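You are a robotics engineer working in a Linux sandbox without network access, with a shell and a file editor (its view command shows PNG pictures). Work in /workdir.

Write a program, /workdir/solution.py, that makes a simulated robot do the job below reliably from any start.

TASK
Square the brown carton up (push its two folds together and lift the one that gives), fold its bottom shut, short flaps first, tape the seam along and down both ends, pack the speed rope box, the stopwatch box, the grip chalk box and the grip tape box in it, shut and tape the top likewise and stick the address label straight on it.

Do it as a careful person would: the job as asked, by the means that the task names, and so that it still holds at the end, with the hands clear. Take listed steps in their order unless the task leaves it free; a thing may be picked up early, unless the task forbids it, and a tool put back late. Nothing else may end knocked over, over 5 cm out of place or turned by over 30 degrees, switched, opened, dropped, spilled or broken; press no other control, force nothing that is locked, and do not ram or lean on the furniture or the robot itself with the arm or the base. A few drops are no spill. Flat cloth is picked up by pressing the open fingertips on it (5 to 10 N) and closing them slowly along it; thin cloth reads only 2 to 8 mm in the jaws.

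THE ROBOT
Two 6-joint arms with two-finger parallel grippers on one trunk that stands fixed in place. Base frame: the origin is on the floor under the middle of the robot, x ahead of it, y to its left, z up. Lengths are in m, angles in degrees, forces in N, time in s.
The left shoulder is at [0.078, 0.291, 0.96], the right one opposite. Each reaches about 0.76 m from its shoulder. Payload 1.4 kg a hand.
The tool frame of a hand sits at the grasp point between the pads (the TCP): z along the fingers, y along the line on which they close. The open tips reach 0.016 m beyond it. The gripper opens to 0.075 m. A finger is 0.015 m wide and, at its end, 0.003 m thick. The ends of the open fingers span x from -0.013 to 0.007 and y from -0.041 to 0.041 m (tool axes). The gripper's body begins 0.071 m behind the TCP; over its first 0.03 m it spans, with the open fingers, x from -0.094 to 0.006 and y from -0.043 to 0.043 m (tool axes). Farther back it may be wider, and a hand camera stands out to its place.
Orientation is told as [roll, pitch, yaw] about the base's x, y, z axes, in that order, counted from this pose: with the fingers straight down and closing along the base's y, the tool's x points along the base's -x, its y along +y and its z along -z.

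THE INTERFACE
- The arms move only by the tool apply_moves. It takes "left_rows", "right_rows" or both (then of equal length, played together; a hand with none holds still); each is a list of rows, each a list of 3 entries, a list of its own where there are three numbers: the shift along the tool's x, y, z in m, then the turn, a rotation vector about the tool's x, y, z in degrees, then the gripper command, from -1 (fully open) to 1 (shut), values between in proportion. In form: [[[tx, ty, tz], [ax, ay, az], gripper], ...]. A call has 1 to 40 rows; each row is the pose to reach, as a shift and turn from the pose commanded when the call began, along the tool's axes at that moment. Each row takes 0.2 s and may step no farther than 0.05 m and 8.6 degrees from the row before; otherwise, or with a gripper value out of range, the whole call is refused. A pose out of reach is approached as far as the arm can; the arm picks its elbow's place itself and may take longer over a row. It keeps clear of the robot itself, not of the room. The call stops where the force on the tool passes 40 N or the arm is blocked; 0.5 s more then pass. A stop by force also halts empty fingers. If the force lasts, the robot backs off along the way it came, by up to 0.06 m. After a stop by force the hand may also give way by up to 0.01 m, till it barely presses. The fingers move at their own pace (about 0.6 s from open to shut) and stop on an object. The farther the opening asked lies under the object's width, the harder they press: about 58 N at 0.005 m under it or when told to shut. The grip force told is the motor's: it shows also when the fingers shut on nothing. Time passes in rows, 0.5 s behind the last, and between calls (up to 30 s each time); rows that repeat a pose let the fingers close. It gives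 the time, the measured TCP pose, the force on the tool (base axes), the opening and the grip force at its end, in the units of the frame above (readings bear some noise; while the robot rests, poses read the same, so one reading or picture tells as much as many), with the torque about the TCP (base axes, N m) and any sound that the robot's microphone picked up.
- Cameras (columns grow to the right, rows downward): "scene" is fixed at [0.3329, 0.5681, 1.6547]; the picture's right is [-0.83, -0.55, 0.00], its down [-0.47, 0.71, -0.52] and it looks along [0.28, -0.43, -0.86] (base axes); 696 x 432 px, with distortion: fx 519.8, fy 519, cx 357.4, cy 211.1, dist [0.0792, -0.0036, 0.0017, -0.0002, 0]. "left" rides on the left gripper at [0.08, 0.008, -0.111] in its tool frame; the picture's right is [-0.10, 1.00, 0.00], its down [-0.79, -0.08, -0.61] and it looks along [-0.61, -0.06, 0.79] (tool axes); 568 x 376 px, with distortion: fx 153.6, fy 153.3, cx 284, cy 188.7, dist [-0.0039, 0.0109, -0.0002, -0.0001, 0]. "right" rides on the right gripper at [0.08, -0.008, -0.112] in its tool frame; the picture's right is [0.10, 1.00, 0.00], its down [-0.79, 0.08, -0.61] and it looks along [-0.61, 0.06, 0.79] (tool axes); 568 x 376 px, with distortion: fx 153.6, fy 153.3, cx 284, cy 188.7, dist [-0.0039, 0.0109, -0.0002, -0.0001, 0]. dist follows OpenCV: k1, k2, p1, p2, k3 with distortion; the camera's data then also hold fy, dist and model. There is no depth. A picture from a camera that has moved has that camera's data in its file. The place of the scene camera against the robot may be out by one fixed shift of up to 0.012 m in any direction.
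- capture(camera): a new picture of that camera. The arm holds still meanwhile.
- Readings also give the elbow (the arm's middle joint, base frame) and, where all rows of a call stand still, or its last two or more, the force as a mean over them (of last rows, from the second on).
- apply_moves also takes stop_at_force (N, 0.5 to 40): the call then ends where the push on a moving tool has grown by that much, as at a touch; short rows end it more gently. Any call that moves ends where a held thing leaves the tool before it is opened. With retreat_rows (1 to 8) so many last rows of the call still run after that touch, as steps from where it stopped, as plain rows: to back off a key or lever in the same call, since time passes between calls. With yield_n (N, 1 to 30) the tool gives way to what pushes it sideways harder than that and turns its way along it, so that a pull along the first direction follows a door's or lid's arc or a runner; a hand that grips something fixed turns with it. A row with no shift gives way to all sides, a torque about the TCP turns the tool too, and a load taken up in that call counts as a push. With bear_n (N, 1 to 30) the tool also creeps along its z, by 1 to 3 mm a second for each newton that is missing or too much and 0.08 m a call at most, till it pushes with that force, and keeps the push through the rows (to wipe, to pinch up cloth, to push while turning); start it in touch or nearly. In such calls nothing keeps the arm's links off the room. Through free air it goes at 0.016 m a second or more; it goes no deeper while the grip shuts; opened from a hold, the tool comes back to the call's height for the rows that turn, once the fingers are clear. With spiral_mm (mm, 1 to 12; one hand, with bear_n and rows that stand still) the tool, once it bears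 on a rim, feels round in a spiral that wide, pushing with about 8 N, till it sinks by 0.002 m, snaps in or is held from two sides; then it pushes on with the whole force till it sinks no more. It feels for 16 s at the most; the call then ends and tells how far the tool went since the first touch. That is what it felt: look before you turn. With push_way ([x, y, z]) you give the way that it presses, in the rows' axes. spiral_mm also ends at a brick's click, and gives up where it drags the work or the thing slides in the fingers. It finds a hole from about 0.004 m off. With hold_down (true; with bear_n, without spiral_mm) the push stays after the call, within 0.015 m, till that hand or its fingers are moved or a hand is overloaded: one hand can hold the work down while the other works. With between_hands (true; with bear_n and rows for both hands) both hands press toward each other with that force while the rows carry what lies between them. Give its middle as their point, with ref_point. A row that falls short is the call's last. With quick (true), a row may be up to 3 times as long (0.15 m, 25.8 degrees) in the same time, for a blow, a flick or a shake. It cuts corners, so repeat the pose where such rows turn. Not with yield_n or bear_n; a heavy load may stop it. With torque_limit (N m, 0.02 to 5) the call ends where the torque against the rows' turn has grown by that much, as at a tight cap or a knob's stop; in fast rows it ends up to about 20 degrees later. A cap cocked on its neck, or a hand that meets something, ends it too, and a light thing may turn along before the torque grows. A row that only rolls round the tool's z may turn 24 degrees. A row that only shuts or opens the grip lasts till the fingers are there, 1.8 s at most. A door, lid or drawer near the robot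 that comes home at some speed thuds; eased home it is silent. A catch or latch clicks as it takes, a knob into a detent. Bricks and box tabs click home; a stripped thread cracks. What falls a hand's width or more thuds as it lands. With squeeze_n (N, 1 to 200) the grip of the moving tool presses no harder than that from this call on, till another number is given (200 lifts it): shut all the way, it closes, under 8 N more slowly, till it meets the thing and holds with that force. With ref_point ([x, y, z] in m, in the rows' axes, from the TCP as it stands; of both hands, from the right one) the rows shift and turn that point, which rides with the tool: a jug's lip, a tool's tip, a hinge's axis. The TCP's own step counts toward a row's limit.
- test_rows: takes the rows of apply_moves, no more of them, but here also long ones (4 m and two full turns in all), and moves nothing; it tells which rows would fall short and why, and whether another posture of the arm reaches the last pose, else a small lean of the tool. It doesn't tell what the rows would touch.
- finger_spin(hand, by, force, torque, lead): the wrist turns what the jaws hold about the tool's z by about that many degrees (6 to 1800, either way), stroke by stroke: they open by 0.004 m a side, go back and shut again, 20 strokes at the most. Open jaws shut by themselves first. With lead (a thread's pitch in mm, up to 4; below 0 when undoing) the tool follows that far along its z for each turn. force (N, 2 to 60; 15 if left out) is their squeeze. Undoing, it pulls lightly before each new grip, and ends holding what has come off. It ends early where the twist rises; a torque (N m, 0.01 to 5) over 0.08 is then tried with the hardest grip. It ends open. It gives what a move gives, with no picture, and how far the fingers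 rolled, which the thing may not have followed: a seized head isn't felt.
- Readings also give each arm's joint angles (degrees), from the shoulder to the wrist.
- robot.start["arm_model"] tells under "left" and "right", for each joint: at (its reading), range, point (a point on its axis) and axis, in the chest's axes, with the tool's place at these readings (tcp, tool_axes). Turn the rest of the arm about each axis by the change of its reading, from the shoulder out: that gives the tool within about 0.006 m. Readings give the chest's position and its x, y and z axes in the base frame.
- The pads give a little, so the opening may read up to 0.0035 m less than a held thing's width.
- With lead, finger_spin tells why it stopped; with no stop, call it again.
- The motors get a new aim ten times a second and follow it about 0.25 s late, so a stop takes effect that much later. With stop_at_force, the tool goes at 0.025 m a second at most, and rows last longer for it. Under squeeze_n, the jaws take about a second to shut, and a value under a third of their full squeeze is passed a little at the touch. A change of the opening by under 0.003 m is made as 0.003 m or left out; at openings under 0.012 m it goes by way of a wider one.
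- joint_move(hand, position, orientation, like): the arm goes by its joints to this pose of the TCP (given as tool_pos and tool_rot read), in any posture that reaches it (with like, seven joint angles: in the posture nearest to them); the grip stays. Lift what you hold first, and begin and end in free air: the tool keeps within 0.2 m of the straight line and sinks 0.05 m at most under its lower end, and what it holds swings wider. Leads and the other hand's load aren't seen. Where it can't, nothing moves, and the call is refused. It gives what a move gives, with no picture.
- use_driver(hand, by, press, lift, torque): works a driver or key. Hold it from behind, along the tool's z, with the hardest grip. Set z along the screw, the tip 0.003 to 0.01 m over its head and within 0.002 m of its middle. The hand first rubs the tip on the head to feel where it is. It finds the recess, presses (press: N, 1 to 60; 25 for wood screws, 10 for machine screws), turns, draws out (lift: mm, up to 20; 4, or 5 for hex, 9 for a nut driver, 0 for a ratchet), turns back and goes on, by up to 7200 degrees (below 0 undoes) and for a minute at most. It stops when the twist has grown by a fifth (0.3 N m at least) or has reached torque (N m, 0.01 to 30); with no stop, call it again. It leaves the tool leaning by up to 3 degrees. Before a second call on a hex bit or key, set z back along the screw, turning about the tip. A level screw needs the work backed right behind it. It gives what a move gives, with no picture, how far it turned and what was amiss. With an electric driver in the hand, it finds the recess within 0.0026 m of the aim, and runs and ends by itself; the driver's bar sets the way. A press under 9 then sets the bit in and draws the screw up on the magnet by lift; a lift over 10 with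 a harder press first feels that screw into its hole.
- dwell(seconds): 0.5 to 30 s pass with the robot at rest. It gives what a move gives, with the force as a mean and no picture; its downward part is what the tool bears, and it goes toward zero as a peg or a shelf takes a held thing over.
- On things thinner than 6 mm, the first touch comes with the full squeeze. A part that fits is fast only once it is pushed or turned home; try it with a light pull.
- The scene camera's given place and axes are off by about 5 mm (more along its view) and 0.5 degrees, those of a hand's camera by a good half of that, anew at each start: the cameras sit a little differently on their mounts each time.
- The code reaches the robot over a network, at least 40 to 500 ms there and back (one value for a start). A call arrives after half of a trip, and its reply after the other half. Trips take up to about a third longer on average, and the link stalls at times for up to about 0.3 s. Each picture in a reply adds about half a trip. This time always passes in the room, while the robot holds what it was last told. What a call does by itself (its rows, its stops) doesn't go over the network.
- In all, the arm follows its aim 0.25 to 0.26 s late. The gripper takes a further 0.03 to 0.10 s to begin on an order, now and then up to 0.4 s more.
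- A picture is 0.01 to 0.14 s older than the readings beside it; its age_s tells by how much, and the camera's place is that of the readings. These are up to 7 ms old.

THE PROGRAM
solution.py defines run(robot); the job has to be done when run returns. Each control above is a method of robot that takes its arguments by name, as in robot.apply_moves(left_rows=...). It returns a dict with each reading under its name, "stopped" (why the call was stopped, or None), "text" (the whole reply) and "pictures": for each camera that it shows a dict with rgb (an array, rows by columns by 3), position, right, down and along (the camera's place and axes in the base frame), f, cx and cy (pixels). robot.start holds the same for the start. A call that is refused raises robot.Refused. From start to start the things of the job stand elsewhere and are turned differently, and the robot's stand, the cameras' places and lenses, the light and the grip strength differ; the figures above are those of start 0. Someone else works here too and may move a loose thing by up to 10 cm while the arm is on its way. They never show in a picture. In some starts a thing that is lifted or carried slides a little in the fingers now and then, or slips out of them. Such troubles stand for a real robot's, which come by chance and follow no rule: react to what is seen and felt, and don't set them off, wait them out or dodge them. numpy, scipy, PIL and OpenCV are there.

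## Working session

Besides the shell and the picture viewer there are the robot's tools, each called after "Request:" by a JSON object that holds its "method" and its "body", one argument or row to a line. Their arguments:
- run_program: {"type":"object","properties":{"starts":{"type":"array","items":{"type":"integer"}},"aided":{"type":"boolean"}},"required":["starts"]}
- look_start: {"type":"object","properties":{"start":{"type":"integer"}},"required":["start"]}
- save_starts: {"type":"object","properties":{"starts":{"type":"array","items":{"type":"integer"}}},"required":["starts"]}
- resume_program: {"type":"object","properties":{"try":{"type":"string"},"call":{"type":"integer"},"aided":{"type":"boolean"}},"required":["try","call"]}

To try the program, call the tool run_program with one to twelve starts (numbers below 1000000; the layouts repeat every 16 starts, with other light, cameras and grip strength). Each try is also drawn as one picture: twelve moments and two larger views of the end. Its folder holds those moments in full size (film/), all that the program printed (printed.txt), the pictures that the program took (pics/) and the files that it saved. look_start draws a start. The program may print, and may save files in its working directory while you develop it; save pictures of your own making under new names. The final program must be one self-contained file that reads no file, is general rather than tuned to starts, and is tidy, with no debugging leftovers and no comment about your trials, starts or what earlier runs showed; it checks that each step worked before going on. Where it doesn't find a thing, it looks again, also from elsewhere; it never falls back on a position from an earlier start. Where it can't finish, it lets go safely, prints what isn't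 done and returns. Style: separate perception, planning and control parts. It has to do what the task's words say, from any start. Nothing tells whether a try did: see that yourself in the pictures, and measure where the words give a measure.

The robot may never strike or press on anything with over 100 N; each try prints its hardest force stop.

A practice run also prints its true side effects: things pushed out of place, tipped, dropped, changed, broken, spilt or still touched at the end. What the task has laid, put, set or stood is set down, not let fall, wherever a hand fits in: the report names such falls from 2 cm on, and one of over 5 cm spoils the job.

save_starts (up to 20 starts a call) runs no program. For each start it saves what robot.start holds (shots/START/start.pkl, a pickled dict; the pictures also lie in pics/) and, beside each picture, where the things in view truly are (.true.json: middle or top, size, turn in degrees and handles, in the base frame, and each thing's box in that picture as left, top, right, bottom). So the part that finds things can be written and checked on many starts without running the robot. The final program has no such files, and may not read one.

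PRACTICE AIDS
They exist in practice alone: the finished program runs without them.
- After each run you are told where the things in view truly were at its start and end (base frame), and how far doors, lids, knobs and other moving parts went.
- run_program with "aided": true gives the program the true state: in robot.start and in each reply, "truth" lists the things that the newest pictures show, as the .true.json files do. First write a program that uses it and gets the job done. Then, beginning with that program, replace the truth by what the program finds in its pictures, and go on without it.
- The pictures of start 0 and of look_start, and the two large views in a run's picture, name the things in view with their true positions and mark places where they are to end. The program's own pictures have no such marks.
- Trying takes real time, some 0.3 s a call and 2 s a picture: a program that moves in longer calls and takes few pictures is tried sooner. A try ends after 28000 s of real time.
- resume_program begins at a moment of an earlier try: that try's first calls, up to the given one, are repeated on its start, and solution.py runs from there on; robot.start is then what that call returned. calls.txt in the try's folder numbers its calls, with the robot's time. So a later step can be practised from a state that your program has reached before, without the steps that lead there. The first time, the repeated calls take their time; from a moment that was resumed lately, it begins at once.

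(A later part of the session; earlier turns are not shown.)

```bash
cd /workdir/dev; cat src/08_seeing.py src/10_calibration.py
```

```text
# =====================================================================================
# Perception: colours, edges, and fitting a model to pictures
# =====================================================================================

# Hue and its tolerance, then the ranges of saturation and brightness, all relative to the colour of the table.
COLOURS = {"card": (-51, 17, (0.17, 0.44), (-1.15, 9)), "tape": (-58, 12, (0.47, 9), (-1.6, 9)),
           "orange": (-40, 15, (0.45, 9), (-1.6, 9)), "red": (-2, 14, (0.35, 9), (-1.8, 9)),
           "purple": (63, 17, (0.3, 9), (-2.2, 9)), "blue": (130, 18, (0.35, 9), (-2.2, 9)),
           "green": (211, 9, (0.35, 9), (-2.2, 9)), "mat": (195, 8, (0.2, 0.85), (-2, 9)),
           "white": (0, 400, (-1, 0.15), (0.12, 9)), "dark": (0, 400, (-1, 0.3), (-9, -0.7))}
PRINTED = [colour for colour, _ in Box.KINDS.values()]


def within(values, low, high, blur):
    return np.clip(0.5 + np.minimum(values - low, high - values) / blur, 0, 1)


def tints(rgb):
    """Red and blue against green, and brightness, on a logarithmic scale."""
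    r, g, b = np.moveaxis(np.log(np.asarray(rgb, np.float32) + 8), -1, 0)
    return np.stack([r - g, b - g, (r + g + b) / 3], -1)


def sample(image, pixels, outside=0.0):
    flat = np.ascontiguousarray(pixels.reshape(len(pixels), -1, 2), np.float32)
    values = cv2.remap(image, flat, None, cv2.INTER_LINEAR, borderValue=(outside,) * 4)
    return values.reshape(pixels.shape[:-1] + image.shape[2:])


class View(Camera):
    """A picture with its camera, and with what the robot itself covers in it."""

    STEP = 4

    def __init__(self, picture, name):
        super().__init__(picture)
        self.name, self.rgb = name, np.ascontiguousarray(picture["rgb"], np.uint8)
        self.hidden = np.zeros(self.rgb.shape[:2], bool)
        self.angles, self.clear_to, self.neutral, self.cache = None, None, vec(-0.08, -0.02, 4.9), {}

    def coarse_rays(self):
        if "rays" not in self.cache:
            rows, columns = self.hidden.shape
            pixels = np.stack(np.meshgrid(np.arange(2, columns, self.STEP), np.arange(2, rows, self.STEP)), -1)
            self.cache["rays"] = self.bearings(pixels).reshape(*pixels.shape[:2], 3)
        return self.cache["rays"] @ self.pose.R.T

    def mark_robot(self, centres, radii):
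        rays, centres = self.coarse_rays(), centres - self.pose.p
        along = rays @ centres.T
        covered = (along > 0) & ((centres ** 2).sum(1) - along ** 2 < radii ** 2)
        self.clear_to = np.where(self.hidden, np.float32(0), self.in_full(np.where(covered, along - radii, 9).min(-1)))
        self.clear_to = self.behind([TRUNK]).clear_to

    def in_full(self, depth):
        return cv2.resize(cv2.erode(depth.astype(np.float32), np.ones((3, 3), np.uint8)), self.hidden.shape[::-1],
                          interpolation=cv2.INTER_NEAREST)

    def behind(self, blocks):
        """This view with what these blocks cover taken as unseen."""
        rays, view = self.coarse_rays(), copy.copy(self)
        depth = Blocks(blocks).hits(self.pose.p, rays.reshape(-1, 3)).min(0, initial=9).reshape(rays.shape[:2])
        view.clear_to = np.minimum(self.clear_to, self.in_full(depth))
        return view

    def shows(self, points, pixels=None):
        """Which of these points lie in the picture and are not covered."""
        pixels = self.project(points) if pixels is None else pixels
        return sample(self.clear_to, pixels) > np.linalg.norm(points - self.pose.p, axis=-1)

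    def table_tints(self):
        rays = self.coarse_rays()
        points = self.pose.p + rays * ((TABLE - self.pose.p[2]) / np.minimum(rays[..., 2:], -1e-3))
        found = tints(self.rgb[2::self.STEP, 2::self.STEP])
        pale = np.hypot(found[..., 0] + 0.08, found[..., 1] + 0.02) < 0.16
        return found[pale & (abs(points[..., :2] - (0.54, -0.05)) < (0.14, 0.55)).all(-1) & self.shows(points)]

    def balance(self, neutral):
        """Takes over the camera's colour of the table, at the brightness that the table has in this picture."""
        table = self.table_tints()
        self.neutral, self.cache = np.r_[neutral[:2], np.median(table[:, 2]) if len(table) > 150 else neutral[2]], {}

    def tint(self):
        if "tint" not in self.cache:
            self.cache["tint"] = tints(cv2.GaussianBlur(self.rgb, (0, 0), 0.6)) - self.neutral.astype(np.float32)
        return self.cache["tint"]

    def likeness(self, material):
        """From 0 to 1, how much each pixel looks like this material."""
        if material not in self.cache:
            red, blue, brightness = np.moveaxis(self.tint(), -1, 0)
            hue, tolerance, saturations, brightnesses = COLOURS[material]
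            self.cache[material] = (within(wrap(np.degrees(np.arctan2(blue, red)) - hue), -tolerance, tolerance, 8)
                                    * within(np.hypot(red, blue), *saturations, 0.08)
                                    * within(brightness, *brightnesses, 0.25)).astype(np.float32)
        return self.cache[material]


def all_lines(blocks):
    return np.vstack([block.lines() for block in blocks])


class Edges:
    """Short pieces of a model's edges in one view, each with the picture's edges that lie across its normal."""

    PEAKS = 4

    def __init__(self, view, blocks, others, reach):
        self.view, lines = view, all_lines(blocks)
        counts = np.linalg.norm(lines[:, 1] - lines[:, 0], axis=1) * view.K[0, 0] / np.linalg.norm(lines.mean(1) - view.pose.p, axis=1)
        counts = np.where(counts < 2.5, 0, np.ceil(np.minimum(counts, 150) / 11)).astype(int)
        self.line = np.repeat(np.arange(len(lines)), counts)
        self.share = np.concatenate([(np.arange(n) + 0.5) / n for n in counts])
        self.points = self.on(lines)
        along = (lines[self.line, 1] - lines[self.line, 0]) / counts[self.line, None] * 0.3
        self.pixels = view.project(self.points)
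        self.tangent = view.project(self.points + along) - self.pixels
        length = np.linalg.norm(self.tangent, axis=1) + 1e-9
        self.normal = self.tangent[:, ::-1] * (-1, 1) / length[:, None]
        self.offsets, self.weights = np.zeros((2, len(self.line), self.PEAKS))
        self.gradient = np.zeros((len(self.line), 3))
        self.keep((length > 0.7) & (length < 20))
        if len(self.line):
            self.keep(view.shows(self.points[:, None], self.pixels[:, None] + vec(-3, 0, 3)[:, None] * self.normal[:, None]).all(1))
        sides = self.visible_sides(blocks, others) if len(self.line) else None
        if len(self.line):
            self.gradient = np.stack([((view.project(self.points + 1e-4 * axis) - self.pixels) * self.normal).sum(1) / 1e-4
                                      for axis in np.eye(3)], 1)
            self.measure(sides, reach)

    def on(self, lines):
        return lines[self.line, 0] + self.share[:, None] * (lines[self.line, 1] - lines[self.line, 0])

    def keep(self, which):
        for name in ("line", "share", "points", "pixels", "tangent", "normal", "offsets", "weights", "gradient"):
            setattr(self, name, getattr(self, name)[which])

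    def visible_sides(self, blocks, others):
        """Drops hidden pieces and seams within a plane; returns the materials on the two sides of the others."""
        view, scene = self.view, Blocks(blocks + others)
        rays = self.points - view.pose.p
        distance = np.linalg.norm(rays, axis=1)
        seen = scene.hits(view.pose.p, rays / distance[:, None]).min(0) > distance - 0.002
        self.keep(seen)
        if not seen.any():
            return None
        materials, normals, spots = [], [], []
        for side in (-0.8, 0.8):
            rays = view.bearings(self.pixels + side * self.normal) @ view.pose.R.T
            hits = scene.hits(view.pose.p, rays)
            block, depth = hits.argmin(0), hits.min(0)
            spots.append(view.pose.p + rays * np.minimum(depth, 9)[:, None])
            local = np.einsum("nj,njk->nk", spots[-1] - scene.p[block, 0], scene.R[block])
            normals.append(scene.R[block, :, (abs(local) - scene.half[block, 0]).argmax(1)])
            materials.append(np.array([blocks[k].material if k < len(blocks) and d < 9 else "" for k, d in zip(block, depth)]))
        flush = (abs((normals[0] * normals[1]).sum(1)) > 0.97) & (abs(((spots[0] - spots[1]) * normals[0]).sum(1)) < 0.003)
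        real = (materials[0] != materials[1]) | (~flush & (materials[0] != ""))
        self.keep(real)
        return materials[0][real], materials[1][real]

    def measure(self, sides, reach):
        """Finds the strongest edges across each piece, weighted by how well the colours beside them fit."""
        half = int(np.clip(reach * np.median(np.linalg.norm(self.gradient, axis=1)), 3, 25)) + 3
        steps = np.arange(-half, half + 0.1, 0.5)
        grid = (self.pixels[:, None, None] + steps[:, None, None] * self.normal[:, None, None]
                + vec(-1.2, -0.4, 0.4, 1.2)[:, None] * self.tangent[:, None, None])
        profile = sample(self.view.tint(), grid).mean(2)
        slope = np.linalg.norm(profile[:, 2:] - profile[:, :-2], axis=-1)[:, 4:-4]
        middle, before, after = slope[:, 1:-1], slope[:, :-2], slope[:, 2:]
        weights = np.where((middle > before) & (middle >= after), middle ** 2 / (middle ** 2 + 0.04 ** 2), 0)
        offsets = steps[6:-6] + 0.25 * np.clip((after - before) / (2 * middle - before - after + 1e-9), -1, 1)
        clear = self.view.shows(self.points[:, None, None], grid).all(2)
        weights *= clear[:, :-12] & clear[:, 12:]
        for material in set(np.concatenate(sides)) - {""}:
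            likeness = sample(self.view.likeness(material), grid).mean(2)
            beside = [(likeness[:, :-12] + likeness[:, 2:-10]) / 2, (likeness[:, 10:-2] + likeness[:, 12:]) / 2]
            least = 0.4 if material in PRINTED else 0.15
            for own, other, like in zip(sides, sides[::-1], beside):
                weights[own == material] *= least + (1 - least) * like[own == material]
                weights[(own != material) & (other == material)] *= 1 - 0.85 * like[(own != material) & (other == material)]
        best = np.argsort(-weights, axis=1)[:, :self.PEAKS]
        self.offsets, self.weights = np.take_along_axis(offsets, best, 1), np.take_along_axis(weights, best, 1)


def match_edges(shifts, offsets, weights, blur):
    """For pieces shifted along their normals: how well each is matched, and the offset that draws it."""
    nearness = weights * np.exp(-0.5 * ((shifts[..., None] - offsets) / blur) ** 2)
    matched = nearness.sum(-1)
    return matched, (nearness * offsets).sum(-1) / (matched + 1e-9)


def fit(vary, spread, views, others=(), reach=0.012, rounds=2):
    """The thing vary(x) that best fits the edges in the views, for x about as large as `spread`.

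    It carries `support` (the share of its edges that were found), `score` and the uncertainty of x (`doubt`)."""
    x, spread, rng = np.zeros(len(spread)), np.asarray(spread, float), np.random.default_rng(0)
    for turn in range(rounds):
        blocks = vary(*x).blocks()
        edges = [Edges(view, blocks, list(others), reach / (1 + turn)) for view in views]
        lines = all_lines(blocks)
        motions = [(all_lines(vary(*(x + 0.01 * step)).blocks()) - lines) * 100 for step in np.diag(spread)]
        J = np.vstack([np.stack([(e.gradient * e.on(motion)).sum(1) for motion in motions], 1) for e in edges])
        offsets, weights = np.vstack([e.offsets for e in edges]), np.vstack([e.weights for e in edges])
        tries = rng.normal(size=(1 if turn else 16, len(x))) * (0 if turn else 0.7)
        tries[0] = 0
        for blur in (1.2, 1.0, 0.8, 0.8, 0.8) if turn else (3, 2.4, 2, 1.6, 1.3, 1.0, 1.0, 0.8, 0.8):
            matched, drawn = match_edges(tries @ J.T, offsets, weights, blur)
            weight = matched / (matched + 0.15) / blur ** 2 / 3
            normal = np.einsum("sm,mi,mj->sij", weight, J, J, optimize=True) + np.eye(len(x))
            tries = np.linalg.solve(normal, ((weight * drawn) @ J - x / spread)[..., None])[..., 0]
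        scores = np.log(1 + matched / 0.15).sum(1) / 3 - 0.5 * ((tries + x / spread) ** 2).sum(1)
        best = scores.argmax()
        x = x + spread * tries[best]
    return vary(*x).but(support=np.minimum(matched[best], 1).sum() / (len(J) + 5), score=scores[best], pieces=len(J),
                        doubt=spread * np.sqrt(np.diag(np.linalg.inv(normal[best]))))


def search(thing, views, radius, turns, count=3):
    """The places within a radius and among these turns at which the thing's colours best fill its shape."""
    cell, layer = 0.005, 0.025
    parts = [(b.material, b.inner_points(0.012) - thing.pose.p * (1, 1, 0)) for b in thing.blocks()]
    reach = int(max(np.linalg.norm(points[:, :2], axis=1).max() for _, points in parts) / cell) + 2
    side = np.arange(-int(radius / cell) - reach, int(radius / cell) + reach + 1) * cell
    plane = np.stack(np.meshgrid(side, side, [0], indexing="ij"), -1)[:, :, 0] + thing.pose.p * (1, 1, 0)
    slices = {}
    for material, points in parts:
        for level in set(np.round(points[:, 2] / layer)):
            slices.setdefault((material, level), []).append(points[np.round(points[:, 2] / layer) == level])
    scores = np.zeros((len(turns), len(side) - 2 * reach, len(side) - 2 * reach))
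    for (material, _), points in slices.items():
        points = np.vstack(points)
        level, votes, seen = plane + Z * points[:, 2].mean(), 0, 0
        for view in views:
            pixels = view.project(level)
            shows = view.shows(level, pixels)
            votes, seen = votes + shows * sample(view.likeness(material), pixels), seen + shows
        votes = (votes / (seen + 0.3) + 0.1 * (seen == 0)).astype(np.float32)
        for k, turn in enumerate(turns):
            cells = np.round((points @ rz(turn).T)[:, :2] / cell).astype(int) + reach
            stamp = np.zeros((2 * reach + 1, 2 * reach + 1), np.float32)
            np.add.at(stamp, tuple(cells.T), 1)
            scores[k] += cv2.matchTemplate(votes, stamp, cv2.TM_CCORR)
    scores /= sum(len(points) for _, points in parts)
    found = []
    for _ in range(count):
        k, i, j = np.unravel_index(scores.argmax(), scores.shape)
        found.append(thing.varied(side[i + reach], side[j + reach], turns[k]).but(filled=scores[k, i, j]))
        scores[abs(np.array(turns) - turns[k]) < 16, max(i - 3, 0):i + 4, max(j - 3, 0):j + 4] = 0
    return found


# =====================================================================================
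# Perception: calibration of the arms from what their cameras see
# =====================================================================================

def gripper_mask(view, arm, opening):
    """True on the pixels of a hand camera that the hand itself covers."""
    camera = copy.copy(view)
    camera.pose = arm.mount
    mask = np.zeros(view.rgb.shape[:2], np.uint8)
    solids = [[(x, y, z) for x in (-0.09, -0.002) for y in (-0.05, 0.05) for z in (-0.072, -0.1)],
              [(x, y, z) for x in (-0.075, -0.012) for y in (-0.032, 0.032) for z in (-0.09, -0.16)]]
    for s in (-1, 1):
        inner = s * opening / 2
        solids.append([(x, inner + s * y, 0.017) for x in (-0.008, 0.008) for y in (0, 0.004)]
                      + [(x, inner + s * y, -0.072) for x in (-0.07, 0.002) for y in (0, 0.028)])
    for solid in solids:
        cv2.fillConvexPoly(mask, cv2.convexHull(np.round(camera.project(np.array(solid))).astype(np.int32)), 1)
    return cv2.dilate(mask, np.ones((5, 5), np.uint8)) > 0


def find_features(view):
    """Bearings and descriptors of a picture's SIFT features."""
    gray = cv2.cvtColor(view.rgb, cv2.COLOR_RGB2GRAY)
    sift = cv2.SIFT_create(1200, 4, 0.015, 10, 1.2, True)
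    points, descriptors = sift.detectAndCompute(gray, (~view.hidden).astype(np.uint8))
    if len(points) < 10:
        return np.zeros((0, 3)), np.zeros((0, 128), np.float32)
    return view.bearings([k.pt for k in points]), np.sqrt(descriptors / descriptors.sum(1, keepdims=True))


def match_features(views, most=60):
    """Rows of (view, view, bearing, bearing) for the features that two pictures share."""
    features = [find_features(view) for view in views]
    rng = np.random.default_rng(0)
    rows = []
    for i, (rays_i, descriptors_i) in enumerate(features):
        for j, (rays_j, descriptors_j) in enumerate(features[:i]):
            if min(len(rays_i), len(rays_j)) == 0 or views[i].pose.gap(views[j].pose)[0] < 0.03:
                continue
            likeness = descriptors_i @ descriptors_j.T
            a, b = np.arange(len(rays_i)), likeness.argmax(1)
            mutual = likeness.argmax(0)[b] == a
            best = likeness[a, b]
            likeness[a, b] = 0
            a = a[mutual & (1 - best < 0.55 * (1 - likeness.max(1)))]
            if len(a) >= 8:
                rows += [(i, j, *rays_i[k], *rays_j[b[k]]) for k in rng.permutation(a)[:most]]
    return np.array(rows).reshape(-1, 8)


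class Calibration:
    """The joint offsets, arm bases and camera mounts under which all pictures agree with each other and with the things' shapes."""

    ARM_SPREAD = [0.7, 0.8, 0.8, 2.0, 2.5, 2.5] + [0.002] * 3 + [0.25] * 3 + [0.002, 0.002, 0.004, 0.4, 0.5]
    VIEW_SPREAD = [0.0006] * 3 + [0.12] * 3
    THING_SPREAD = (0.03, 0.03, 6.0)

    def __init__(self, arms, views):
        self.arms, self.views, self.matches = arms, views, match_features(views)
        self.mounts = {name: arm.mount for name, arm in arms.items()}
        self.own = len(self.ARM_SPREAD)
        self.spread = np.r_[self.ARM_SPREAD * 2, self.VIEW_SPREAD * len(views)]
        self.x = np.zeros(len(self.spread))
        for scale in np.r_[np.geomspace(0.06, 0.003, 12), [0.003] * 3]:
            normal, gradient = self.feature_equations(self.camera_motions(), scale)
            self.advance(np.linalg.solve(normal, gradient))

    def unknowns(self, k):
        first = self.own * HANDS.index(self.views[k].name)
        return np.r_[first:first + self.own, 2 * self.own + 6 * k + np.arange(6)]

    def camera(self, k, own):
        """The pose of a view's camera, its mount and its arm's base, under these values of its unknowns."""
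        view = self.views[k]
        arm, mount = self.arms[view.name], self.mounts[view.name]
        mount = Pose(mount.p + own[6:9], rotation(own[9:12]) @ mount.R)
        base = arm.nominal_base @ Pose(own[12:15], rotation((own[15], own[16], 0)))
        pose = arm.chain(view.angles + own[:6], base)[1] @ mount
        return Pose(pose.p + own[-6:-3], rotation(own[-3:]) @ pose.R), mount, base

    def advance(self, step):
        self.x += step
        for k, view in enumerate(self.views):
            arm, own = self.arms[view.name], (self.x * self.spread)[self.unknowns(k)]
            view.pose, arm.mount, arm.base = self.camera(k, own)
            arm.offsets = own[:6]

    def camera_motions(self):
        """How each camera shifts and turns with each unknown."""
        motions = np.zeros((len(self.views), 6, len(self.x)))
        for k, view in enumerate(self.views):
            unknowns = self.unknowns(k)
            own, here = (self.x * self.spread)[unknowns], self.camera(k, (self.x * self.spread)[unknowns])[0]
            for n, step in zip(unknowns, np.diag(0.01 * self.spread[unknowns])):
                moved = self.camera(k, own + step)[0]
                motions[k, :, n] = 100 * np.r_[moved.p - here.p, cv2.Rodrigues(moved.R @ here.R.T)[0][:, 0]]
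        return motions

    def feature_equations(self, motions, scale):
        """Normal equations that make the rays of matched features meet and keep the unknowns small."""
        first, second = self.matches[:, :2].astype(int).T
        p, R = np.array([view.pose.p for view in self.views]), np.array([view.pose.R for view in self.views])
        a = np.einsum("nij,nj->ni", R[first], self.matches[:, 2:5])
        b = np.einsum("nij,nj->ni", R[second], self.matches[:, 5:8])
        base = p[second] - p[first]
        normal, at_a, at_b = np.cross(a, b), np.cross(b, base), np.cross(base, a)
        size = np.sqrt((at_a ** 2).sum(1) + (at_b ** 2).sum(1))
        error = (normal * base).sum(1) / size
        along = normal - base * ((normal * base).sum(1) / (base ** 2).sum(1))[:, None]
        J = np.zeros((len(error), len(self.views), 6))
        J[np.arange(len(error)), first] = np.hstack([-along, np.cross(a, at_a)]) / size[:, None]
        J[np.arange(len(error)), second] = np.hstack([along, np.cross(b, at_b)]) / size[:, None]
        J = J.reshape(len(error), -1) @ motions.reshape(-1, len(self.x))
        weight = 1 / (1 + (error / scale) ** 2) ** 2 / (2 * scale) ** 2
        return J.T @ (J * weight[:, None]) + np.eye(len(self.x)), -J.T @ (weight * error) - self.x

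    def refine(self, things, reach, blur):
        """Adjusts the arms and the things together, by the things' edges. Returns the things."""
        motions, size = self.camera_motions(), len(self.x)
        rows, edges = [], []
        for n, thing in enumerate(things):
            blocks, others = thing.blocks(), [b for other in things if other is not thing for b in other.blocks()]
            shifts = [(all_lines(thing.varied(*step).blocks()) - all_lines(blocks)) * 100 for step in np.diag(self.THING_SPREAD) / 100]
            for view, motion in zip(self.views, motions):
                e = Edges(view, blocks, others, reach)
                J = np.zeros((len(e.line), size + 3 * len(things)))
                J[:, :size] = -np.hstack([e.gradient, np.cross(e.points - view.pose.p, e.gradient)]) @ motion
                J[:, size + 3 * n:size + 3 * n + 3] = np.stack([(e.gradient * e.on(shift)).sum(1) for shift in shifts], 1)
                rows.append(J), edges.append(e)
        J, offsets, weights = np.vstack(rows), np.vstack([e.offsets for e in edges]), np.vstack([e.weights for e in edges])
        normal, gradient, step = np.eye(J.shape[1]), np.zeros(J.shape[1]), np.zeros(J.shape[1])
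        normal[:size, :size], gradient[:size] = self.feature_equations(motions, 0.002 * blur + 0.001)
        for width in np.geomspace(blur, max(0.8, blur / 3), 8):
            matched, drawn = match_edges(J @ step, offsets, weights, width)
            weight = matched / (matched + 0.15) / width ** 2 / 3
            step = np.linalg.solve(normal + J.T @ (J * weight[:, None]), gradient + J.T @ (weight * drawn))
        self.advance(step[:size])
        self.support = np.minimum(matched, 1).mean()
        return [thing.varied(*change) for thing, change in zip(things, step[size:].reshape(-1, 3) * self.THING_SPREAD)]
```

```bash
cd /workdir/dev; cat src/30_control.py src/60_job.py; cat sv.py b5.py b8.py; cat ../solution.py
```

```text
# =====================================================================================
# Control: motion of the two hands
# =====================================================================================

OPEN, SHUT, MAX_OPENING = -1.0, 1.0, 0.075
TIP = vec(0, 0, 0.016)
FREE = np.zeros(3)


def grip_for(opening):
    return float(np.clip(1 - 2 * opening / MAX_OPENING, OPEN, SHUT))


class Way:
    """A waypoint: the tool's pose, the grip, and the force it is to exert at a point given in its own frame.

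    What is left out stays as it was."""

    def __init__(self, pose=None, grip=None, push=None, at=TIP):
        self.pose, self.grip, self.push, self.at = pose, grip, push, at


class Hands:
    """Moves the hands along paths of true poses, making up for the joints' offsets and friction."""

    FRICTION, LOAD_FRICTION = vec(0.45, 0.33, 0.3, 0.75, 0.7, 0.75), 0.17
    STIFFNESS = np.radians(vec(80, 80, 80, 10, 10, 10))

    def __init__(self, robot):
        self.robot = robot
        self.reading = robot.start
        self.arms = {name: Arm(name) for name in HANDS}
        self.sent = {name: self.read_pose(name) for name in HANDS}
        self.aim = {name: self.joints(name) for name in HANDS}
        self.lead = {name: np.zeros(6) for name in HANDS}
        self.trim = {name: np.zeros(6) for name in HANDS}
        self.grip = {name: OPEN for name in HANDS}
        self.push = {name: np.zeros(6) for name in HANDS}
        self.load = {name: None for name in HANDS}
        for name, arm in self.arms.items():
            arm.mount = self.sent[name].inverse() @ View(robot.start["pictures"][name], name).pose

    # ---- readings

    def call(self, control, **arguments):
        reply = getattr(self.robot, control)(**arguments)
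        if "left_tool_pos" in reply:
            self.reading = reply
        return reply

    def read_pose(self, hand):
        return Pose(self.reading[hand + "_tool_pos"], from_rpy(*self.reading[hand + "_tool_rot"]))

    def joints(self, hand):
        return np.delete(np.array(self.reading[hand + "_joint angles"], float), 2)

    def pose(self, hand):
        """Where the tool truly is."""
        return self.arms[hand].tool(self.joints(hand))

    def target(self, hand):
        """Where the tool was last told to be."""
        return self.arms[hand].tool(self.aim[hand])

    def opening(self, hand):
        return self.reading[hand + "_width"]

    def look(self, camera):
        view = View(self.call("capture", camera=camera)["pictures"][camera], camera)
        view.hidden = np.zeros(view.rgb.shape[:2], bool)
        if camera in HANDS:
            view.joints = self.joints(camera)
            view.pose = self.pose(camera) @ self.arms[camera].mount
            view.hidden = gripper_mask(view, self.arms[camera], self.opening(camera))
        return view

    # ---- motion

    def strain(self, hand, q, wrench):
        """How far the joints must be told beyond q to exert this wrench and to bear what the hand carries."""
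        arm = self.arms[hand]
        if self.load[hand]:
            weight, centre = self.load[hand]
            wrench = wrench + weight * np.r_[Z, np.cross(arm.tool(q).R @ centre, Z)]
        return arm.jacobian(q).T @ wrench / self.STIFFNESS

    def play(self, tracks, rest=1, **options):
        """Plays tracks of (joints, grip, wrench), one entry a row, for one hand or both together."""
        rows = {}
        for hand, track in tracks.items():
            arm, lead, trim = self.arms[hand], self.lead[hand], self.trim[hand]
            last = self.aim[hand] + self.strain(hand, self.aim[hand], self.push[hand])
            rows[hand] = []
            for q, grip, wrench in track + track[-1:] * rest:
                strained = q + self.strain(hand, q, wrench)
                friction = self.FRICTION + self.LOAD_FRICTION * abs(arm.weight(q) / self.STIFFNESS + strained - q)
                lead = np.clip(lead + 6 * (strained - last), -friction, friction)
                trim = trim * np.exp(-abs(strained - last) / 12)
                rows[hand].append((arm.nominal(np.clip(strained + lead + trim, arm.LOW + 0.3, arm.HIGH - 0.3)), grip))
                last = strained
            self.aim[hand], self.lead[hand], self.trim[hand], self.push[hand] = q, lead, trim, wrench
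        steps, last = [], {hand: self.sent[hand] for hand in tracks}
        for row in zip(*rows.values()):
            gaps = np.array([last[hand].gap(pose) for hand, (pose, _) in zip(tracks, row)])
            parts = int((gaps / (0.048, 8.3)).max()) + 1
            steps += [{hand: (last[hand].blend(pose, k / parts), grip) for hand, (pose, grip) in zip(tracks, row)}
                      for k in range(1, parts + 1)]
            last = {hand: pose for hand, (pose, _) in zip(tracks, row)}
        for begin in range(0, len(steps), 40):
            arguments = {}
            for hand in tracks:
                back = self.sent[hand].inverse()
                moves = [(back @ step[hand][0], step[hand][1]) for step in steps[begin:begin + 40]]
                arguments[hand + "_rows"] = [[move.p.tolist(), rotvec(move.R).tolist(), float(grip)] for move, grip in moves]
                self.sent[hand], self.grip[hand] = steps[begin:begin + 40][-1][hand]
            reply = self.call("apply_moves", **arguments, **options)
            if reply["stopped"] or "out of reach" in reply["text"]:
                for hand in HANDS:
                    self.resync(hand)
                return False
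        return True

    def resync(self, hand):
        """Makes the commanded pose known again after a call that ended early."""
        q, pose = self.joints(hand), self.read_pose(hand)
        try:
            self.call("joint_move", hand=hand, position=pose.p.tolist(), orientation=to_rpy(pose.R).tolist(),
                      like=np.insert(q, 2, 0).tolist())
        except self.robot.Refused:
            pass
        self.sent[hand], self.aim[hand] = pose, q
        self.lead[hand], self.trim[hand], self.push[hand] = np.zeros((3, 6))

    def follow(self, speed=0.12, spin=30.0, rest=1, curved=False, options=None, **paths):
        """Moves through waypoints (poses or Ways), given per hand; both hands keep in step.

        Legs are straight, or with `curved` straight in joint space."""
        tracks = {hand: [] for hand in paths}
        state = {hand: (self.target(hand), self.aim[hand], self.grip[hand], self.push[hand]) for hand in paths}
        for ways in zip(*paths.values()):
            goal, count = {}, 1
            for hand, way in zip(paths, ways):
                way = way if isinstance(way, Way) else Way(way)
                before, q_before, grip, wrench_before = state[hand]
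                pose = way.pose or before
                q = self.reach(hand, pose) if way.pose else q_before
                wrench = wrench_before if way.push is None else np.r_[way.push, np.cross(pose.R @ way.at, way.push)]
                goal[hand] = (pose, q, grip if way.grip is None else way.grip, wrench)
                distance, angle = before.gap(pose)
                seconds = max(distance / speed, angle / spin, abs(q - q_before).max() / (1.5 * spin),
                              np.linalg.norm((wrench - wrench_before)[:3]) / 12)
                count = max(count, int(np.ceil(seconds / 0.2 - 1e-3)))
            for hand in paths:
                (a, qa, _, wa), (b, qb, grip, wb) = state[hand], goal[hand]
                tracks[hand] += [(qa + t * (qb - qa) if curved or a is b else self.reach(hand, a.blend(b, t)),
                                  grip, wa + t * (wb - wa)) for t in np.arange(1, count + 1) / count]
            state = goal
        return self.play(tracks, rest, **(options or {}))

    def reach(self, hand, pose):
        arm = self.arms[hand]
        if arm.margin(pose) < -2:
            raise Failed(f"the {hand} hand cannot reach {np.round(pose.p, 3).tolist()}")
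        return arm.joints(pose)

    def move(self, hand, *waypoints, **settings):
        return self.follow(**{hand: waypoints}, **settings)

    def shift(self, hand, by, **settings):
        return self.move(hand, self.target(hand) + by, **settings)

    def lag(self, hand):
        """By how much the fingertips fall short of their target."""
        return self.target(hand).at(TIP) - self.pose(hand).at(TIP)

    def settle(self, *hands):
        """In free air, trims away what the hands fall short of their targets."""
        for _ in range(3):
            off = [hand for hand in hands if np.linalg.norm(self.lag(hand)) > 0.0015]
            if not off:
                return
            for hand in off:
                self.trim[hand] = np.clip(self.trim[hand] + self.aim[hand] - self.joints(hand), -2, 2)
            self.follow(**{hand: [Way()] for hand in off})

    def set_grip(self, hand, grip, squeeze=None):
        return self.move(hand, Way(grip=grip), rest=5, options={"squeeze_n": squeeze} if squeeze else None)

    def exerted(self, hand):
        """The force that the tool exerts, from how far the joints are held back."""
        arm, q = self.arms[hand], self.joints(hand)
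        torque = self.STIFFNESS * (arm.solve(self.sent[hand]) - q - self.lead[hand] - self.trim[hand]
                                   - self.strain(hand, q, np.zeros(6)))
        J = arm.jacobian(q)
        at_tip = J[:3] + np.cross(J[3:].T, arm.tool(q).R @ TIP).T
        weight = 1 / (self.STIFFNESS * self.FRICTION + self.LOAD_FRICTION * abs(arm.weight(q)))
        return np.linalg.lstsq(at_tip.T * weight[:, None], torque * weight, rcond=None)[0]


# =====================================================================================
# The job
# =====================================================================================

# Joint angles of the right arm for the survey; the left arm mirrors them by taking the same.
SURVEY = [(5, 10, 85, 80, 90, 0), (-20, 35, 75, 60, 55, 10), (-15, 15, 115, 25, 110, -35), (0, -10, 130, 55, 65, -45),
          (15, 45, 55, 80, 80, -85), (28, 20, 100, 75, 100, -10), (20, 35, 90, 35, 85, 45), (5, 45, 65, 75, 120, 80),
          (-25, 10, 115, 65, 125, -10), (-5, 55, 40, 85, 85, -15), (15, -15, 120, 75, 90, 10)]


def survey(hands):
    """Looks at the table from many postures and calibrates the arms on these pictures."""
    views = []
    for posture in SURVEY:
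        hands.follow(speed=0.2, spin=40, rest=4, curved=True,
                     **{hand: [hands.arms[hand].tool(vec(*posture))] for hand in HANDS})
        views += [hands.look(hand) for hand in HANDS]
    agreeing = calibrate_arms(hands.arms, views)
    print("agree", agreeing)
    return views
import sys; sys.path.insert(0,'/workdir/dev')
from dk import *
def raw(k):
    V,arms,T=pickle.load(open(f'/workdir/runs/{"078" if k<8 else "079"}_start{k}/survey.pkl','rb')); V=V[:24]
    for h in HANDS: m=arms[h].mount; arms[h]=Arm(h); arms[h].mount=m
    for v in V: v.angles=v.joints-Arm.FLEX*arms[v.name].weight(v.joints)
    for i,v in enumerate(V):
        v.cache={}; o=V[i^1]; own=arm_balls(arms[v.name],v.joints,0.075); oth=arm_balls(arms[o.name],o.joints,0.075)
        v.mark_robot(np.vstack([own[0][-11:],oth[0]]),np.r_[own[1][-11:],oth[1]])
    for h in HANDS:
        n=np.median(np.vstack([v.table_tints() for v in V if v.name==h]),0)
        for v in V:
            if v.name==h: v.balance(n)
    return V,arms,T
def calibrated(k,redo=False):
    f=f'/tmp/sv{k}.pkl'
    if redo or not os.path.exists(f):
        V,arms,T=raw(k); t=time.time(); n=calibrate_arms(arms,V)
        pickle.dump((V,arms,T),open(f,'wb'))
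    return pickle.load(open(f,'rb'))
def err(a,b,per=360): return f"{(a.pose.p[0]-b.pose.p[0])*1e3:3.0f},{(a.pose.p[1]-b.pose.p[1])*1e3:3.0f},{wrap(a.pose.yaw-b.pose.yaw,per):4.1f}"

def gauge(W,o):
    """rigid map from the truth's frame into the program's, from things found (list) and true (list)"""
    a=np.array([t.pose.p[:2] for t in o]); b=np.array([t.pose.p[:2] for t in W]); w=np.ones(len(a))
    for _ in range(12):
        ma,mb=w@a/w.sum(),w@b/w.sum(); A_,B_=a-ma,b-mb; yaw=atand(w@(A_[:,0]*B_[:,1]-A_[:,1]*B_[:,0]),w@(A_*B_).sum(1))
        G=Pose((*(mb-rz(yaw)[:2,:2]@ma),0),rz(yaw)); w=1/(1+(np.linalg.norm(G.at(np.c_[a,0*a[:,0]])[:,:2]-b,axis=1)/0.003)**2)
    return G
from sv import *
for k in eval(sys.argv[1]):
    V,arms,T=raw(k); o=things(T); t0=time.time(); s=f'{k:2}'; cal=Calibration(arms,V)
    def find(g,rad,turns,known,n=2):
        B=[b for t in known for b in t.blocks()]
        return max((fit(x.varied,(0.008,0.008,5),V,B) for x in search(g,[v.behind(B) for v in V],rad,turns,n)),key=lambda f:f.score)
    c=find(o['carton'].but(pose=Pose((0.45,-0.1,o['carton'].pose.p[2]),rx(90))),0.25,np.arange(0,360,6),[])
    m=find(Mat(Pose((0.45,-0.1,0.721))),0.2,np.arange(-12,13,4),[c],1)
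    g=find(Gun(Pose((0.5,-0.4,0.749))),0.25,np.arange(0,360,6),[c])
    W=[c,m,g]
    for r,b in ((0.025,7),(0.015,3),(0.008,1.5)): W=cal.refine(W,r,b)
    for n in Box.KINDS: W.append(find(Box(n,Pose((0.52,0.05,0.72+Box.KINDS[n][1][2]/2))),0.42,np.arange(0,180,6),W))
    for r,b in ((0.015,3),(0.008,1.5),(0.006,1)): W=cal.refine(W,r,b)
    N_=['carton','gun',*Box.KINDS]; G=gauge(W[:1]+W[2:],[o[n] for n in N_]); o={n:t.but(pose=G@t.pose) for n,t in o.items()}
    for n,f in zip(['carton','mat','gun',*Box.KINDS],W): s+=f' |{err(f,o[n],180 if "box" in n else 360)}' if n!='mat' else f' |m {f.pose.yaw-G.yaw:4.1f}'
    print(s,round(cal.support,2),round(time.time()-t0),flush=True)
    for v in V: v.cache={}
    pickle.dump((V,arms,T,W,cal),open(f'/tmp/sw{k}.pkl','wb'))
from sv import *
ims=[]
for k,n in ((4,'speed rope box'),(4,'grip chalk box'),(11,'speed rope box'),(11,'stopwatch box'),(12,'grip tape box'),(13,'stopwatch box')):
    V,arms,T,W,cal=pickle.load(open(f'/tmp/sw{k}.pkl','rb')); o=things(T); G=gauge(W[:1]+W[2:],[o[n] for n in ['carton','gun',*Box.KINDS]]); b=o[n].but(pose=G@o[n].pose); c=b.blocks()[0].corners()
    U=sorted([v for v in V if v.shows(c).mean()>0.7],key=lambda v:np.linalg.norm(v.pose.p-b.pose.p))[:8:2]
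    for v in (U+U+U+U)[:4]:
        ims.append(cut(v,v.rgb,c,1,8,150)); ims.append(cut(v,np.dstack([v.likeness(b.colour)*255]*3).astype(np.uint8),c,1,8,150))
tile(ims,'/workdir/v/a.png',8)
import sys; sys.path.insert(0,'/workdir/dev')
from dk import *
def run(robot):
    H=Hands(robot); note(robot.start); raw=[]
    for posture in SURVEY:
        H.follow(speed=0.2, spin=40, rest=4, curved=True, **{h:[H.arms[h].tool(vec(*posture))] for h in HANDS})
        raw+=[H.look(h) for h in HANDS]
    H.follow(speed=0.2, spin=40, rest=4, curved=True, **{h:[H.arms[h].tool(vec(-15,10,85,65,90,0))] for h in HANDS})
    raw+=[H.look(h) for h in ('left','right','scene')]
    pickle.dump((raw,H.arms,TR),open('survey.pkl','wb'))
```

```bash
cd /workdir/dev; cat dk.py; cat mock.py; cat t.py
```

```text
"""development kit: the solution's parts plus tracing, checkpoints and truth"""
import glob,pickle,os,sys,json,time,types
if 'sol' not in sys.modules:
    sol=types.ModuleType('sol'); sys.modules['sol']=sol
    for f in sorted(glob.glob('/workdir/dev/src/*.py')): exec(compile(open(f).read(),f,'exec'),sol.__dict__)
import sol
from sol import *
np.set_printoptions(precision=4,suppress=True,linewidth=200)
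A=vec
TR={}; N=[0]
def note(o):
    for t in o.get('truth',[]): TR[t['name'].replace('brown carton','C')]=dict(t,n=N[0])
_call=Hands.call
def call(s,control,**k):
    o=_call(s,control,**k); N[0]+=1; note(o)
    extra=[l for l in o["text"].split("\n") if l and not l.startswith(('left_','right_','chest','clock','taken','stops so far')) and 'joints allow' not in l]
    if extra or o.get('stopped'): print('   !!',N[0],control,o.get('stopped'),extra)
    r,s.robot=s.robot,None; rd=s.reading; s.reading={k:v for k,v in rd.items() if k not in('pictures','truth')}
    with open('states.pkl','ab') as f: pickle.dump((N[0],pickle.dumps((s,TR,KEEP))),f)
    s.robot,s.reading=r,rd
    return o
KEEP={}
def resume(robot,run,n):
    f=open(sorted(glob.glob(f'/workdir/runs/{run}_*'))[-1]+'/states.pkl','rb')
    while True:
        k,b=pickle.load(f)
        if k==n: break
    H,tr,keep=pickle.loads(b); H.__dict__.setdefault('trim',{h:np.zeros(6) for h in HANDS}); H.robot=robot; N[0]=n; TR.update(tr); KEEP.update(keep)
    if type(robot).__name__=='Mock': robot.begin(H)
    elif robot:
        assert max(H.read_pose(h).gap(Pose(robot.start[h+'_tool_pos'],from_rpy(*robot.start[h+'_tool_rot'])))[0] for h in HANDS)<0.004, 'wrong call'
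        H.reading=robot.start
    return H
Hands.call=call
def show(H,*hs,tag=''):
    for h in hs or HANDS:
        p,t=H.pose(h),H.target(h)
        print(f"#{N[0]} t={H.reading['clock']} {tag} {h[0]} {np.round(p.p,3)} err {np.round((p.p-t.p)*1e3,1)} dq {np.round(H.joints(h)-H.aim[h],1)} F {np.round(H.exerted(h),1)} ft {np.round(H.reading[h+'_ft_force'])} w {H.opening(h)}")
def carton(tag=''):
    c=TR.get('C',{})
    print(f'   [{tag}]',c.get('centre'),c.get('size'),c.get('yaw'),c.get('tilt'),'' if c.get('n')==N[0] else '(old)',' '.join(f"{''.join(w[0] for w in k.split()[1:])}={t['now']:.{1 if k.endswith('wall') else 0}f}{'' if t['n']==N[0] else '?'}" for k,t in sorted(TR.items()) if 'now' in t))
def save(name,H,**extra):
    r=H.robot; H.robot=None
    pickle.dump((H,N[0],TR,extra),open(name+'.pkl','wb')); H.robot=r
    print('CHECKPOINT',name,'call',N[0])
def load(robot,run,name):
    H,n,tr,extra=pickle.load(open(sorted(glob.glob(f'/workdir/runs/{run}_*'))[-1]+f'/{name}.pkl','rb'))
    H.robot=robot; N[0]=n; TR.update(tr)
    if robot:
        assert max(H.read_pose(h).gap(Pose(robot.start[h+'_tool_pos'],from_rpy(*robot.start[h+'_tool_rot'])))[0] for h in HANDS)<0.004, f'checkpoint is at call {n}'
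        H.reading=robot.start
    return H,extra
def fresh(robot,start):
    H=Hands(robot); note(robot.start)
    if type(robot).__name__=='Mock':
        for c in ('scene','left','right'):
            d=json.load(open(f'/workdir/shots/{start}/pics/000_{c}.true.json')); note({'truth':d if isinstance(d,list) else d['things']})
    for h,(o,m) in pickle.load(open(f'/workdir/dev/cal/{start}.pkl','rb')).items(): H.arms[h].offsets=o; H.arms[h].mount=m
    return H
def ortho(view,x0,x1,y0,y1,z,res=0.001):
    Yy,Xx=np.meshgrid(np.arange(y1,y0,-res),np.arange(x1,x0,-res))
    uv=view.project(np.stack([Xx,Yy,np.full_like(Xx,z)],-1)).astype(np.float32)
    return cv2.remap(view.rgb,uv[...,0],uv[...,1],cv2.INTER_CUBIC)
def tile(ims,out,cols=2,scale=1):
    ims=[cv2.resize(np.ascontiguousarray(i[...,::-1]),None,fx=scale,fy=scale,interpolation=cv2.INTER_CUBIC if scale>=1 else cv2.INTER_AREA) for i in ims]
    H=max(i.shape[0] for i in ims); W=max(i.shape[1] for i in ims); rows=-(-len(ims)//cols)
    o=np.zeros((rows*H,cols*W,3),np.uint8)
    for k,i in enumerate(ims): o[k//cols*H:k//cols*H+i.shape[0],k%cols*W:k%cols*W+i.shape[1]]=i
    cv2.imwrite(out,o)

def tip(p,R): return Pose(np.asarray(p)-0.016*R[:,2],R)
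def short():
    c=TR['C']; return f"{c['centre']} y{c['yaw']} t{c['tilt']} wall={max((t['n'],t['now'] if 'back' not in k else 180-t['now']) for k,t in TR.items() if k.endswith('wall'))[1]:.1f}"
def gun(H,tag=''):
    g=TR['red tape gun']; print('  gun',tag,g['centre'],g['yaw'],g['tilt'],g.get('handles'),'' if g['n']==N[0] else 'old')
def eye(H,h,point,direction,dist,spin=None):
    """tool pose whose camera looks along direction at point"""
    arm=H.arms[h]; d=unit(direction); best=None
    for a in np.arange(0,360,10):
      for off in (0,-15,-30):
        C=Pose(np.asarray(point)-d*dist,axes(d,A(0.3,0.5,0.8))@rz(a)@rx(off))
        P=C@arm.mount.inverse(); m=min(arm.margin(P),25)+off*0.1
        if spin is not None: m+=10*P.R[:,2]@spin
        if P.at(TIP)[2]<0.74: continue
        if best is None or m>best[0]: best=(m,P)
    return best[1]
def others():
    for k,t in TR.items():
        if not any(w in k for w in ('C','box','gun','label','ball','rod','clip','leaflet')) or 'tape' in k and 'box' not in k and 'gun' not in k: print('   ',k,{a:b for a,b in t.items() if a not in('name','box')})
ROLLER=A(0.141,-0.05,0)
def gunpose(W,x,z,a,y=0):
    R=W.R@np.column_stack([(-cosd(a),0,-sind(a)),(-sind(a),0,cosd(a)),(0,1,0)])
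    return Pose(W.at(x,y,z)-R@ROLLER,R)
def crop(v,point,r,gamma=0.8):
    c=v.project(np.asarray(point)); im=cv2.getRectSubPix(v.rgb,(2*r,2*r),(float(c[0]),float(c[1])))
    im=(255*(im/255.)**gamma).astype(np.uint8)
    return im[::-1,::-1] if v.name in HANDS else im
def hull(opening=0.075):
    o=opening/2
    f=[(x,s*(o+y),0.016) for s in(-1,1) for x in(-0.0075,0.0075) for y in (0,0.003)]+[(x,s*(o+y),-0.071) for s in(-1,1) for x in(-0.07,0.002) for y in (0,0.027)]
    b=[(x,y,z) for x in(-0.094,0.006) for y in(-0.057,0.057) for z in(-0.071,-0.1)]
    c=[(x,y,z) for x in(0.06,0.105) for y in(-0.025,0.025) for z in(-0.095,-0.14)]
    return np.array(f+b+c)
def lowest(P,opening=0.075): return P.at(hull(opening))[:,2].min()
def state(tag=''):
    c=TR['C']; f=lambda w:' '.join(f"{k.split()[1][0]}{t['now']:.0f}{'' if t['n']==N[0] else '?'}" for k,t in sorted(TR.items()) if 'now' in t and w in k)
    print(f"#{N[0]} {tag} C{c['centre']} y{c['yaw']:.0f} t{c['tilt']}{'' if c['n']==N[0] else '?'} wall {short().split('=')[1]} bot[{f('bottom')}] top[{f('top')}]")
def body():
    """centre of the standing carton from the truth: x toward the right wall, z up; and the wall angle"""
    c=TR['C']; a=float(short().split('=')[1]); yaw=c['yaw']; up=TR['C inside top']['centre'][2] if 'C inside top' in TR else 0
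    B=Pose(c['centre'],rz(yaw)); return Pose(B.at(0.076*cosd(a),0.076*sind(a),0),B.R),a
def force(H,*hs): print('      F',[np.round(H.exerted(h),1).tolist() for h in hs or HANDS],'err',[np.round((H.pose(h).p-H.target(h).p)*1e3).tolist() for h in hs or HANDS])

def balls(arm,P,opening=0.0):
    q=arm.solve(P); (s,e,w,c),T=arm.chain(q); o=opening/2
    pts=[e+t*(w-e) for t in (0,0.25,0.5,0.75,1)]+[(w+c)/2,c]; r=[0.045,0.04,0.04,0.04,0.042,0.042,0.042]
    for x,y,z,rr in ((-0.044,0,-0.13,0.034),(-0.075,0.038,-0.087,0.022),(-0.015,0.038,-0.087,0.022),(0.082,0,-0.122,0.027),(0.035,0,-0.125,0.015),(-0.045,o+0.012,-0.058,0.018),(-0.012,o+0.012,-0.055,0.016),(-0.015,o+0.007,-0.025,0.016),(-0.002,o+0.002,0.005,0.009)):
        for sg in ((1,-1) if y else (1,)): pts.append(T.at(x,sg*y,z)); r.append(rr)
    pts+=[s+t*(e-s) for t in (0,0.33,0.66,1)]; r+=[0.085]*4
    return np.array(pts),np.array(r)
ARMS={h:Arm(h) for h in HANDS}
def between(PL,PR,oL=0,oR=0,which=False):
    a,ra=balls(ARMS['left'],PL,oL); b,rb=balls(ARMS['right'],PR,oR)
    d=np.linalg.norm(a[:,None]-b[None],axis=-1)-ra[:,None]-rb[None]
    return (round(d.min(),3),divmod(int(d.argmin()),len(b))) if which else d.min()

def things(T):
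    """models from a truth dict of the start"""
    o={n:Box(n,Pose(T[n]['centre'],rz(T[n]['yaw']))) for n in Box.KINDS if n in T}
    if 'red tape gun' in T: t=T['red tape gun']; o['gun']=Gun(Pose(t['centre'],rz(t['yaw'])))
    if 'address label' in T: t=T['address label']; L=Pose(t['centre'],rz(t['yaw']+90)); o['label']=Label(L); o['feeder']=Feeder(L@Pose((0.04,0,-0.0375)))
    c=T['C']; F=Pose(c['centre'],rz(c['yaw'])); a=3.4
    o['carton']=Carton(F@Pose((0.076*cosd(a),0,0.076*sind(a)),rx(90)),a)
    return o
def draw(v,blocks,im=None,s=3,col=(255,255,0)):
    if im is None: im=cv2.resize(v.rgb,None,fx=s,fy=s,interpolation=cv2.INTER_CUBIC)
    BB=Blocks(blocks)
    for b in blocks:
        for a,e in b.lines():
            P=a+np.linspace(0,1,max(2,int(np.linalg.norm(e-a)/0.006)))[:,None]*(e-a); d=P-v.pose.p; n=np.linalg.norm(d,axis=1)
            for u in v.project(P)[BB.hits(v.pose.p,d/n[:,None]).min(0)>n-0.001]: cv2.circle(im,(int(round((u[0]+0.5)*s-0.5)),int(round((u[1]+0.5)*s-0.5))),1,col,-1)
    return im
def cut(v,im,points,s=3,pad=12,size=None):
    u=v.project(points); u=u[u[:,0]>-5e3]; h,w=v.rgb.shape[:2]
    x0,y0=np.clip(u.min(0)-pad,0,(w-9,h-9)).astype(int); x1,y1=np.clip(u.max(0)+pad,(x0+8,y0+8),(w,h)).astype(int); im=im[y0*s:y1*s,x0*s:x1*s]
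    if size: f=size/max(im.shape[:2]); im=cv2.resize(im,None,fx=f,fy=f,interpolation=cv2.INTER_AREA)
    return im[::-1,::-1] if v.name in HANDS else im
def plot(sets,xr,yr,size=600,step=0.5):
    im=np.full((size,size,3),255,np.uint8); f=lambda x,y:(((x-xr[0])/(xr[1]-xr[0])*size),((yr[1]-y)/(yr[1]-yr[0])*size))
    for x in np.arange(np.ceil(xr[0]/step)*step,xr[1],step): u=int(f(x,0)[0]); cv2.line(im,(u,0),(u,size),(215,215,215)); cv2.putText(im,f'{x:.1f}',(u,size-3),0,0.35,(0,0,0))
    for y in np.arange(np.ceil(yr[0]/step)*step,yr[1],step): u=int(f(0,y)[1]); cv2.line(im,(0,u),(size,u),(215,215,215)); cv2.putText(im,f'{y:.1f}',(0,u),0,0.35,(0,0,0))
    for x,y,c in sets:
        u,w=f(np.asarray(x),np.asarray(y)); ok=(u>=0)&(u<size)&(w>=0)&(w<size); im[w[ok].astype(int),u[ok].astype(int)]=c
    return im
"""dry run of solution.py on a kinematic stand-in: catches crashes and unreachable poses"""
import sys,os,runpy,io,contextlib,traceback; sys.path.insert(0,'/workdir/dev')
from dk import *
class Mock:
    MOCK=True
    class Refused(Exception): pass
    def __init__(s):
        s.start=pickle.load(open('/workdir/shots/9/start.pkl','rb')); s.pics=s.start['pictures']; s.r=dict(s.start); s.arms={h:Arm(h) for h in HANDS}
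        s.sent={h:Pose(s.r[h+'_tool_pos'],from_rpy(*s.r[h+'_tool_rot'])) for h in HANDS}; s.low=99
    def begin(s,H): s.r=dict(H.reading); s.sent=dict(H.sent); s.start=s.r
    def reply(s): return dict(s.r,stopped=None,text='')
    def put(s,h,P):
        s.sent[h]=P; q=s.arms[h].solve(P); s.r[h+'_tool_pos']=P.p.tolist(); s.r[h+'_tool_rot']=to_rpy(P.R).tolist()
        if q is not None: s.r[h+'_joint angles']=np.insert(q,2,0).tolist()
    def apply_moves(s,**k):
        for h in HANDS:
            if h+'_rows' in k:
                t,r,g=k[h+'_rows'][-1]; s.put(h,s.sent[h]@Pose(t,rotation(r))); s.r[h+'_width']=(1-g)*0.0375; n=len(k[h+'_rows'])
        s.r['clock']=round(s.r['clock']+0.2*n+0.7,1); return s.reply()
    def joint_move(s,hand,position,orientation,like=None): s.put(hand,Pose(position,from_rpy(*orientation))); return s.reply()
    def dwell(s,seconds): return s.reply()
    def test_rows(s,**k): return dict(text='every row is in reach',stopped=None)
    def capture(s,camera): return dict(pictures={camera:s.pics[camera]},stopped=None,text='')
os.makedirs('/tmp/mock',exist_ok=True); os.chdir('/tmp/mock')
if os.path.exists('states.pkl'): os.remove('states.pkl')
out=io.StringIO(); m=Mock()
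try:
    with contextlib.redirect_stdout(out): runpy.run_path('/workdir/solution.py')['run'](m)
    print('mock ok, calls',N[0],'clock',m.r['clock'])
except BaseException: print(out.getvalue()[-300:]); print(traceback.format_exc()[-900:])
if '-v' in sys.argv: print(out.getvalue())
#!/usr/bin/env python3
"""tile pictures of the newest (or given) run: t.py [-r run] [-s scale] [-c cols] [-x l,t,r,b] filter..."""
import sys,glob,argparse; sys.path.insert(0,'/workdir/dev')
from kit import *
a=argparse.ArgumentParser(); a.add_argument('-r'); a.add_argument('-s',type=float,default=1); a.add_argument('-c',type=int,default=2); a.add_argument('-x'); a.add_argument('-n',type=int,default=1); a.add_argument('-N',type=int,default=9999); a.add_argument('-o',default='a'); a.add_argument('f',nargs='*'); a=a.parse_args()
run=sorted(glob.glob('/workdir/runs/'+(a.r+'_*' if a.r else '*')))[-1]
fs=[f for f in sorted(glob.glob(run+'/pics/*.png')) if (not a.f or any(x in os.path.basename(f) for x in a.f)) and a.n<=int(os.path.basename(f).split('_')[0])<=a.N]
print(run,len(fs)); tile(fs,f'/workdir/v/{a.o}.png',a.c,a.s,list(map(int,a.x.split(','))) if a.x else None,flip=True)
```

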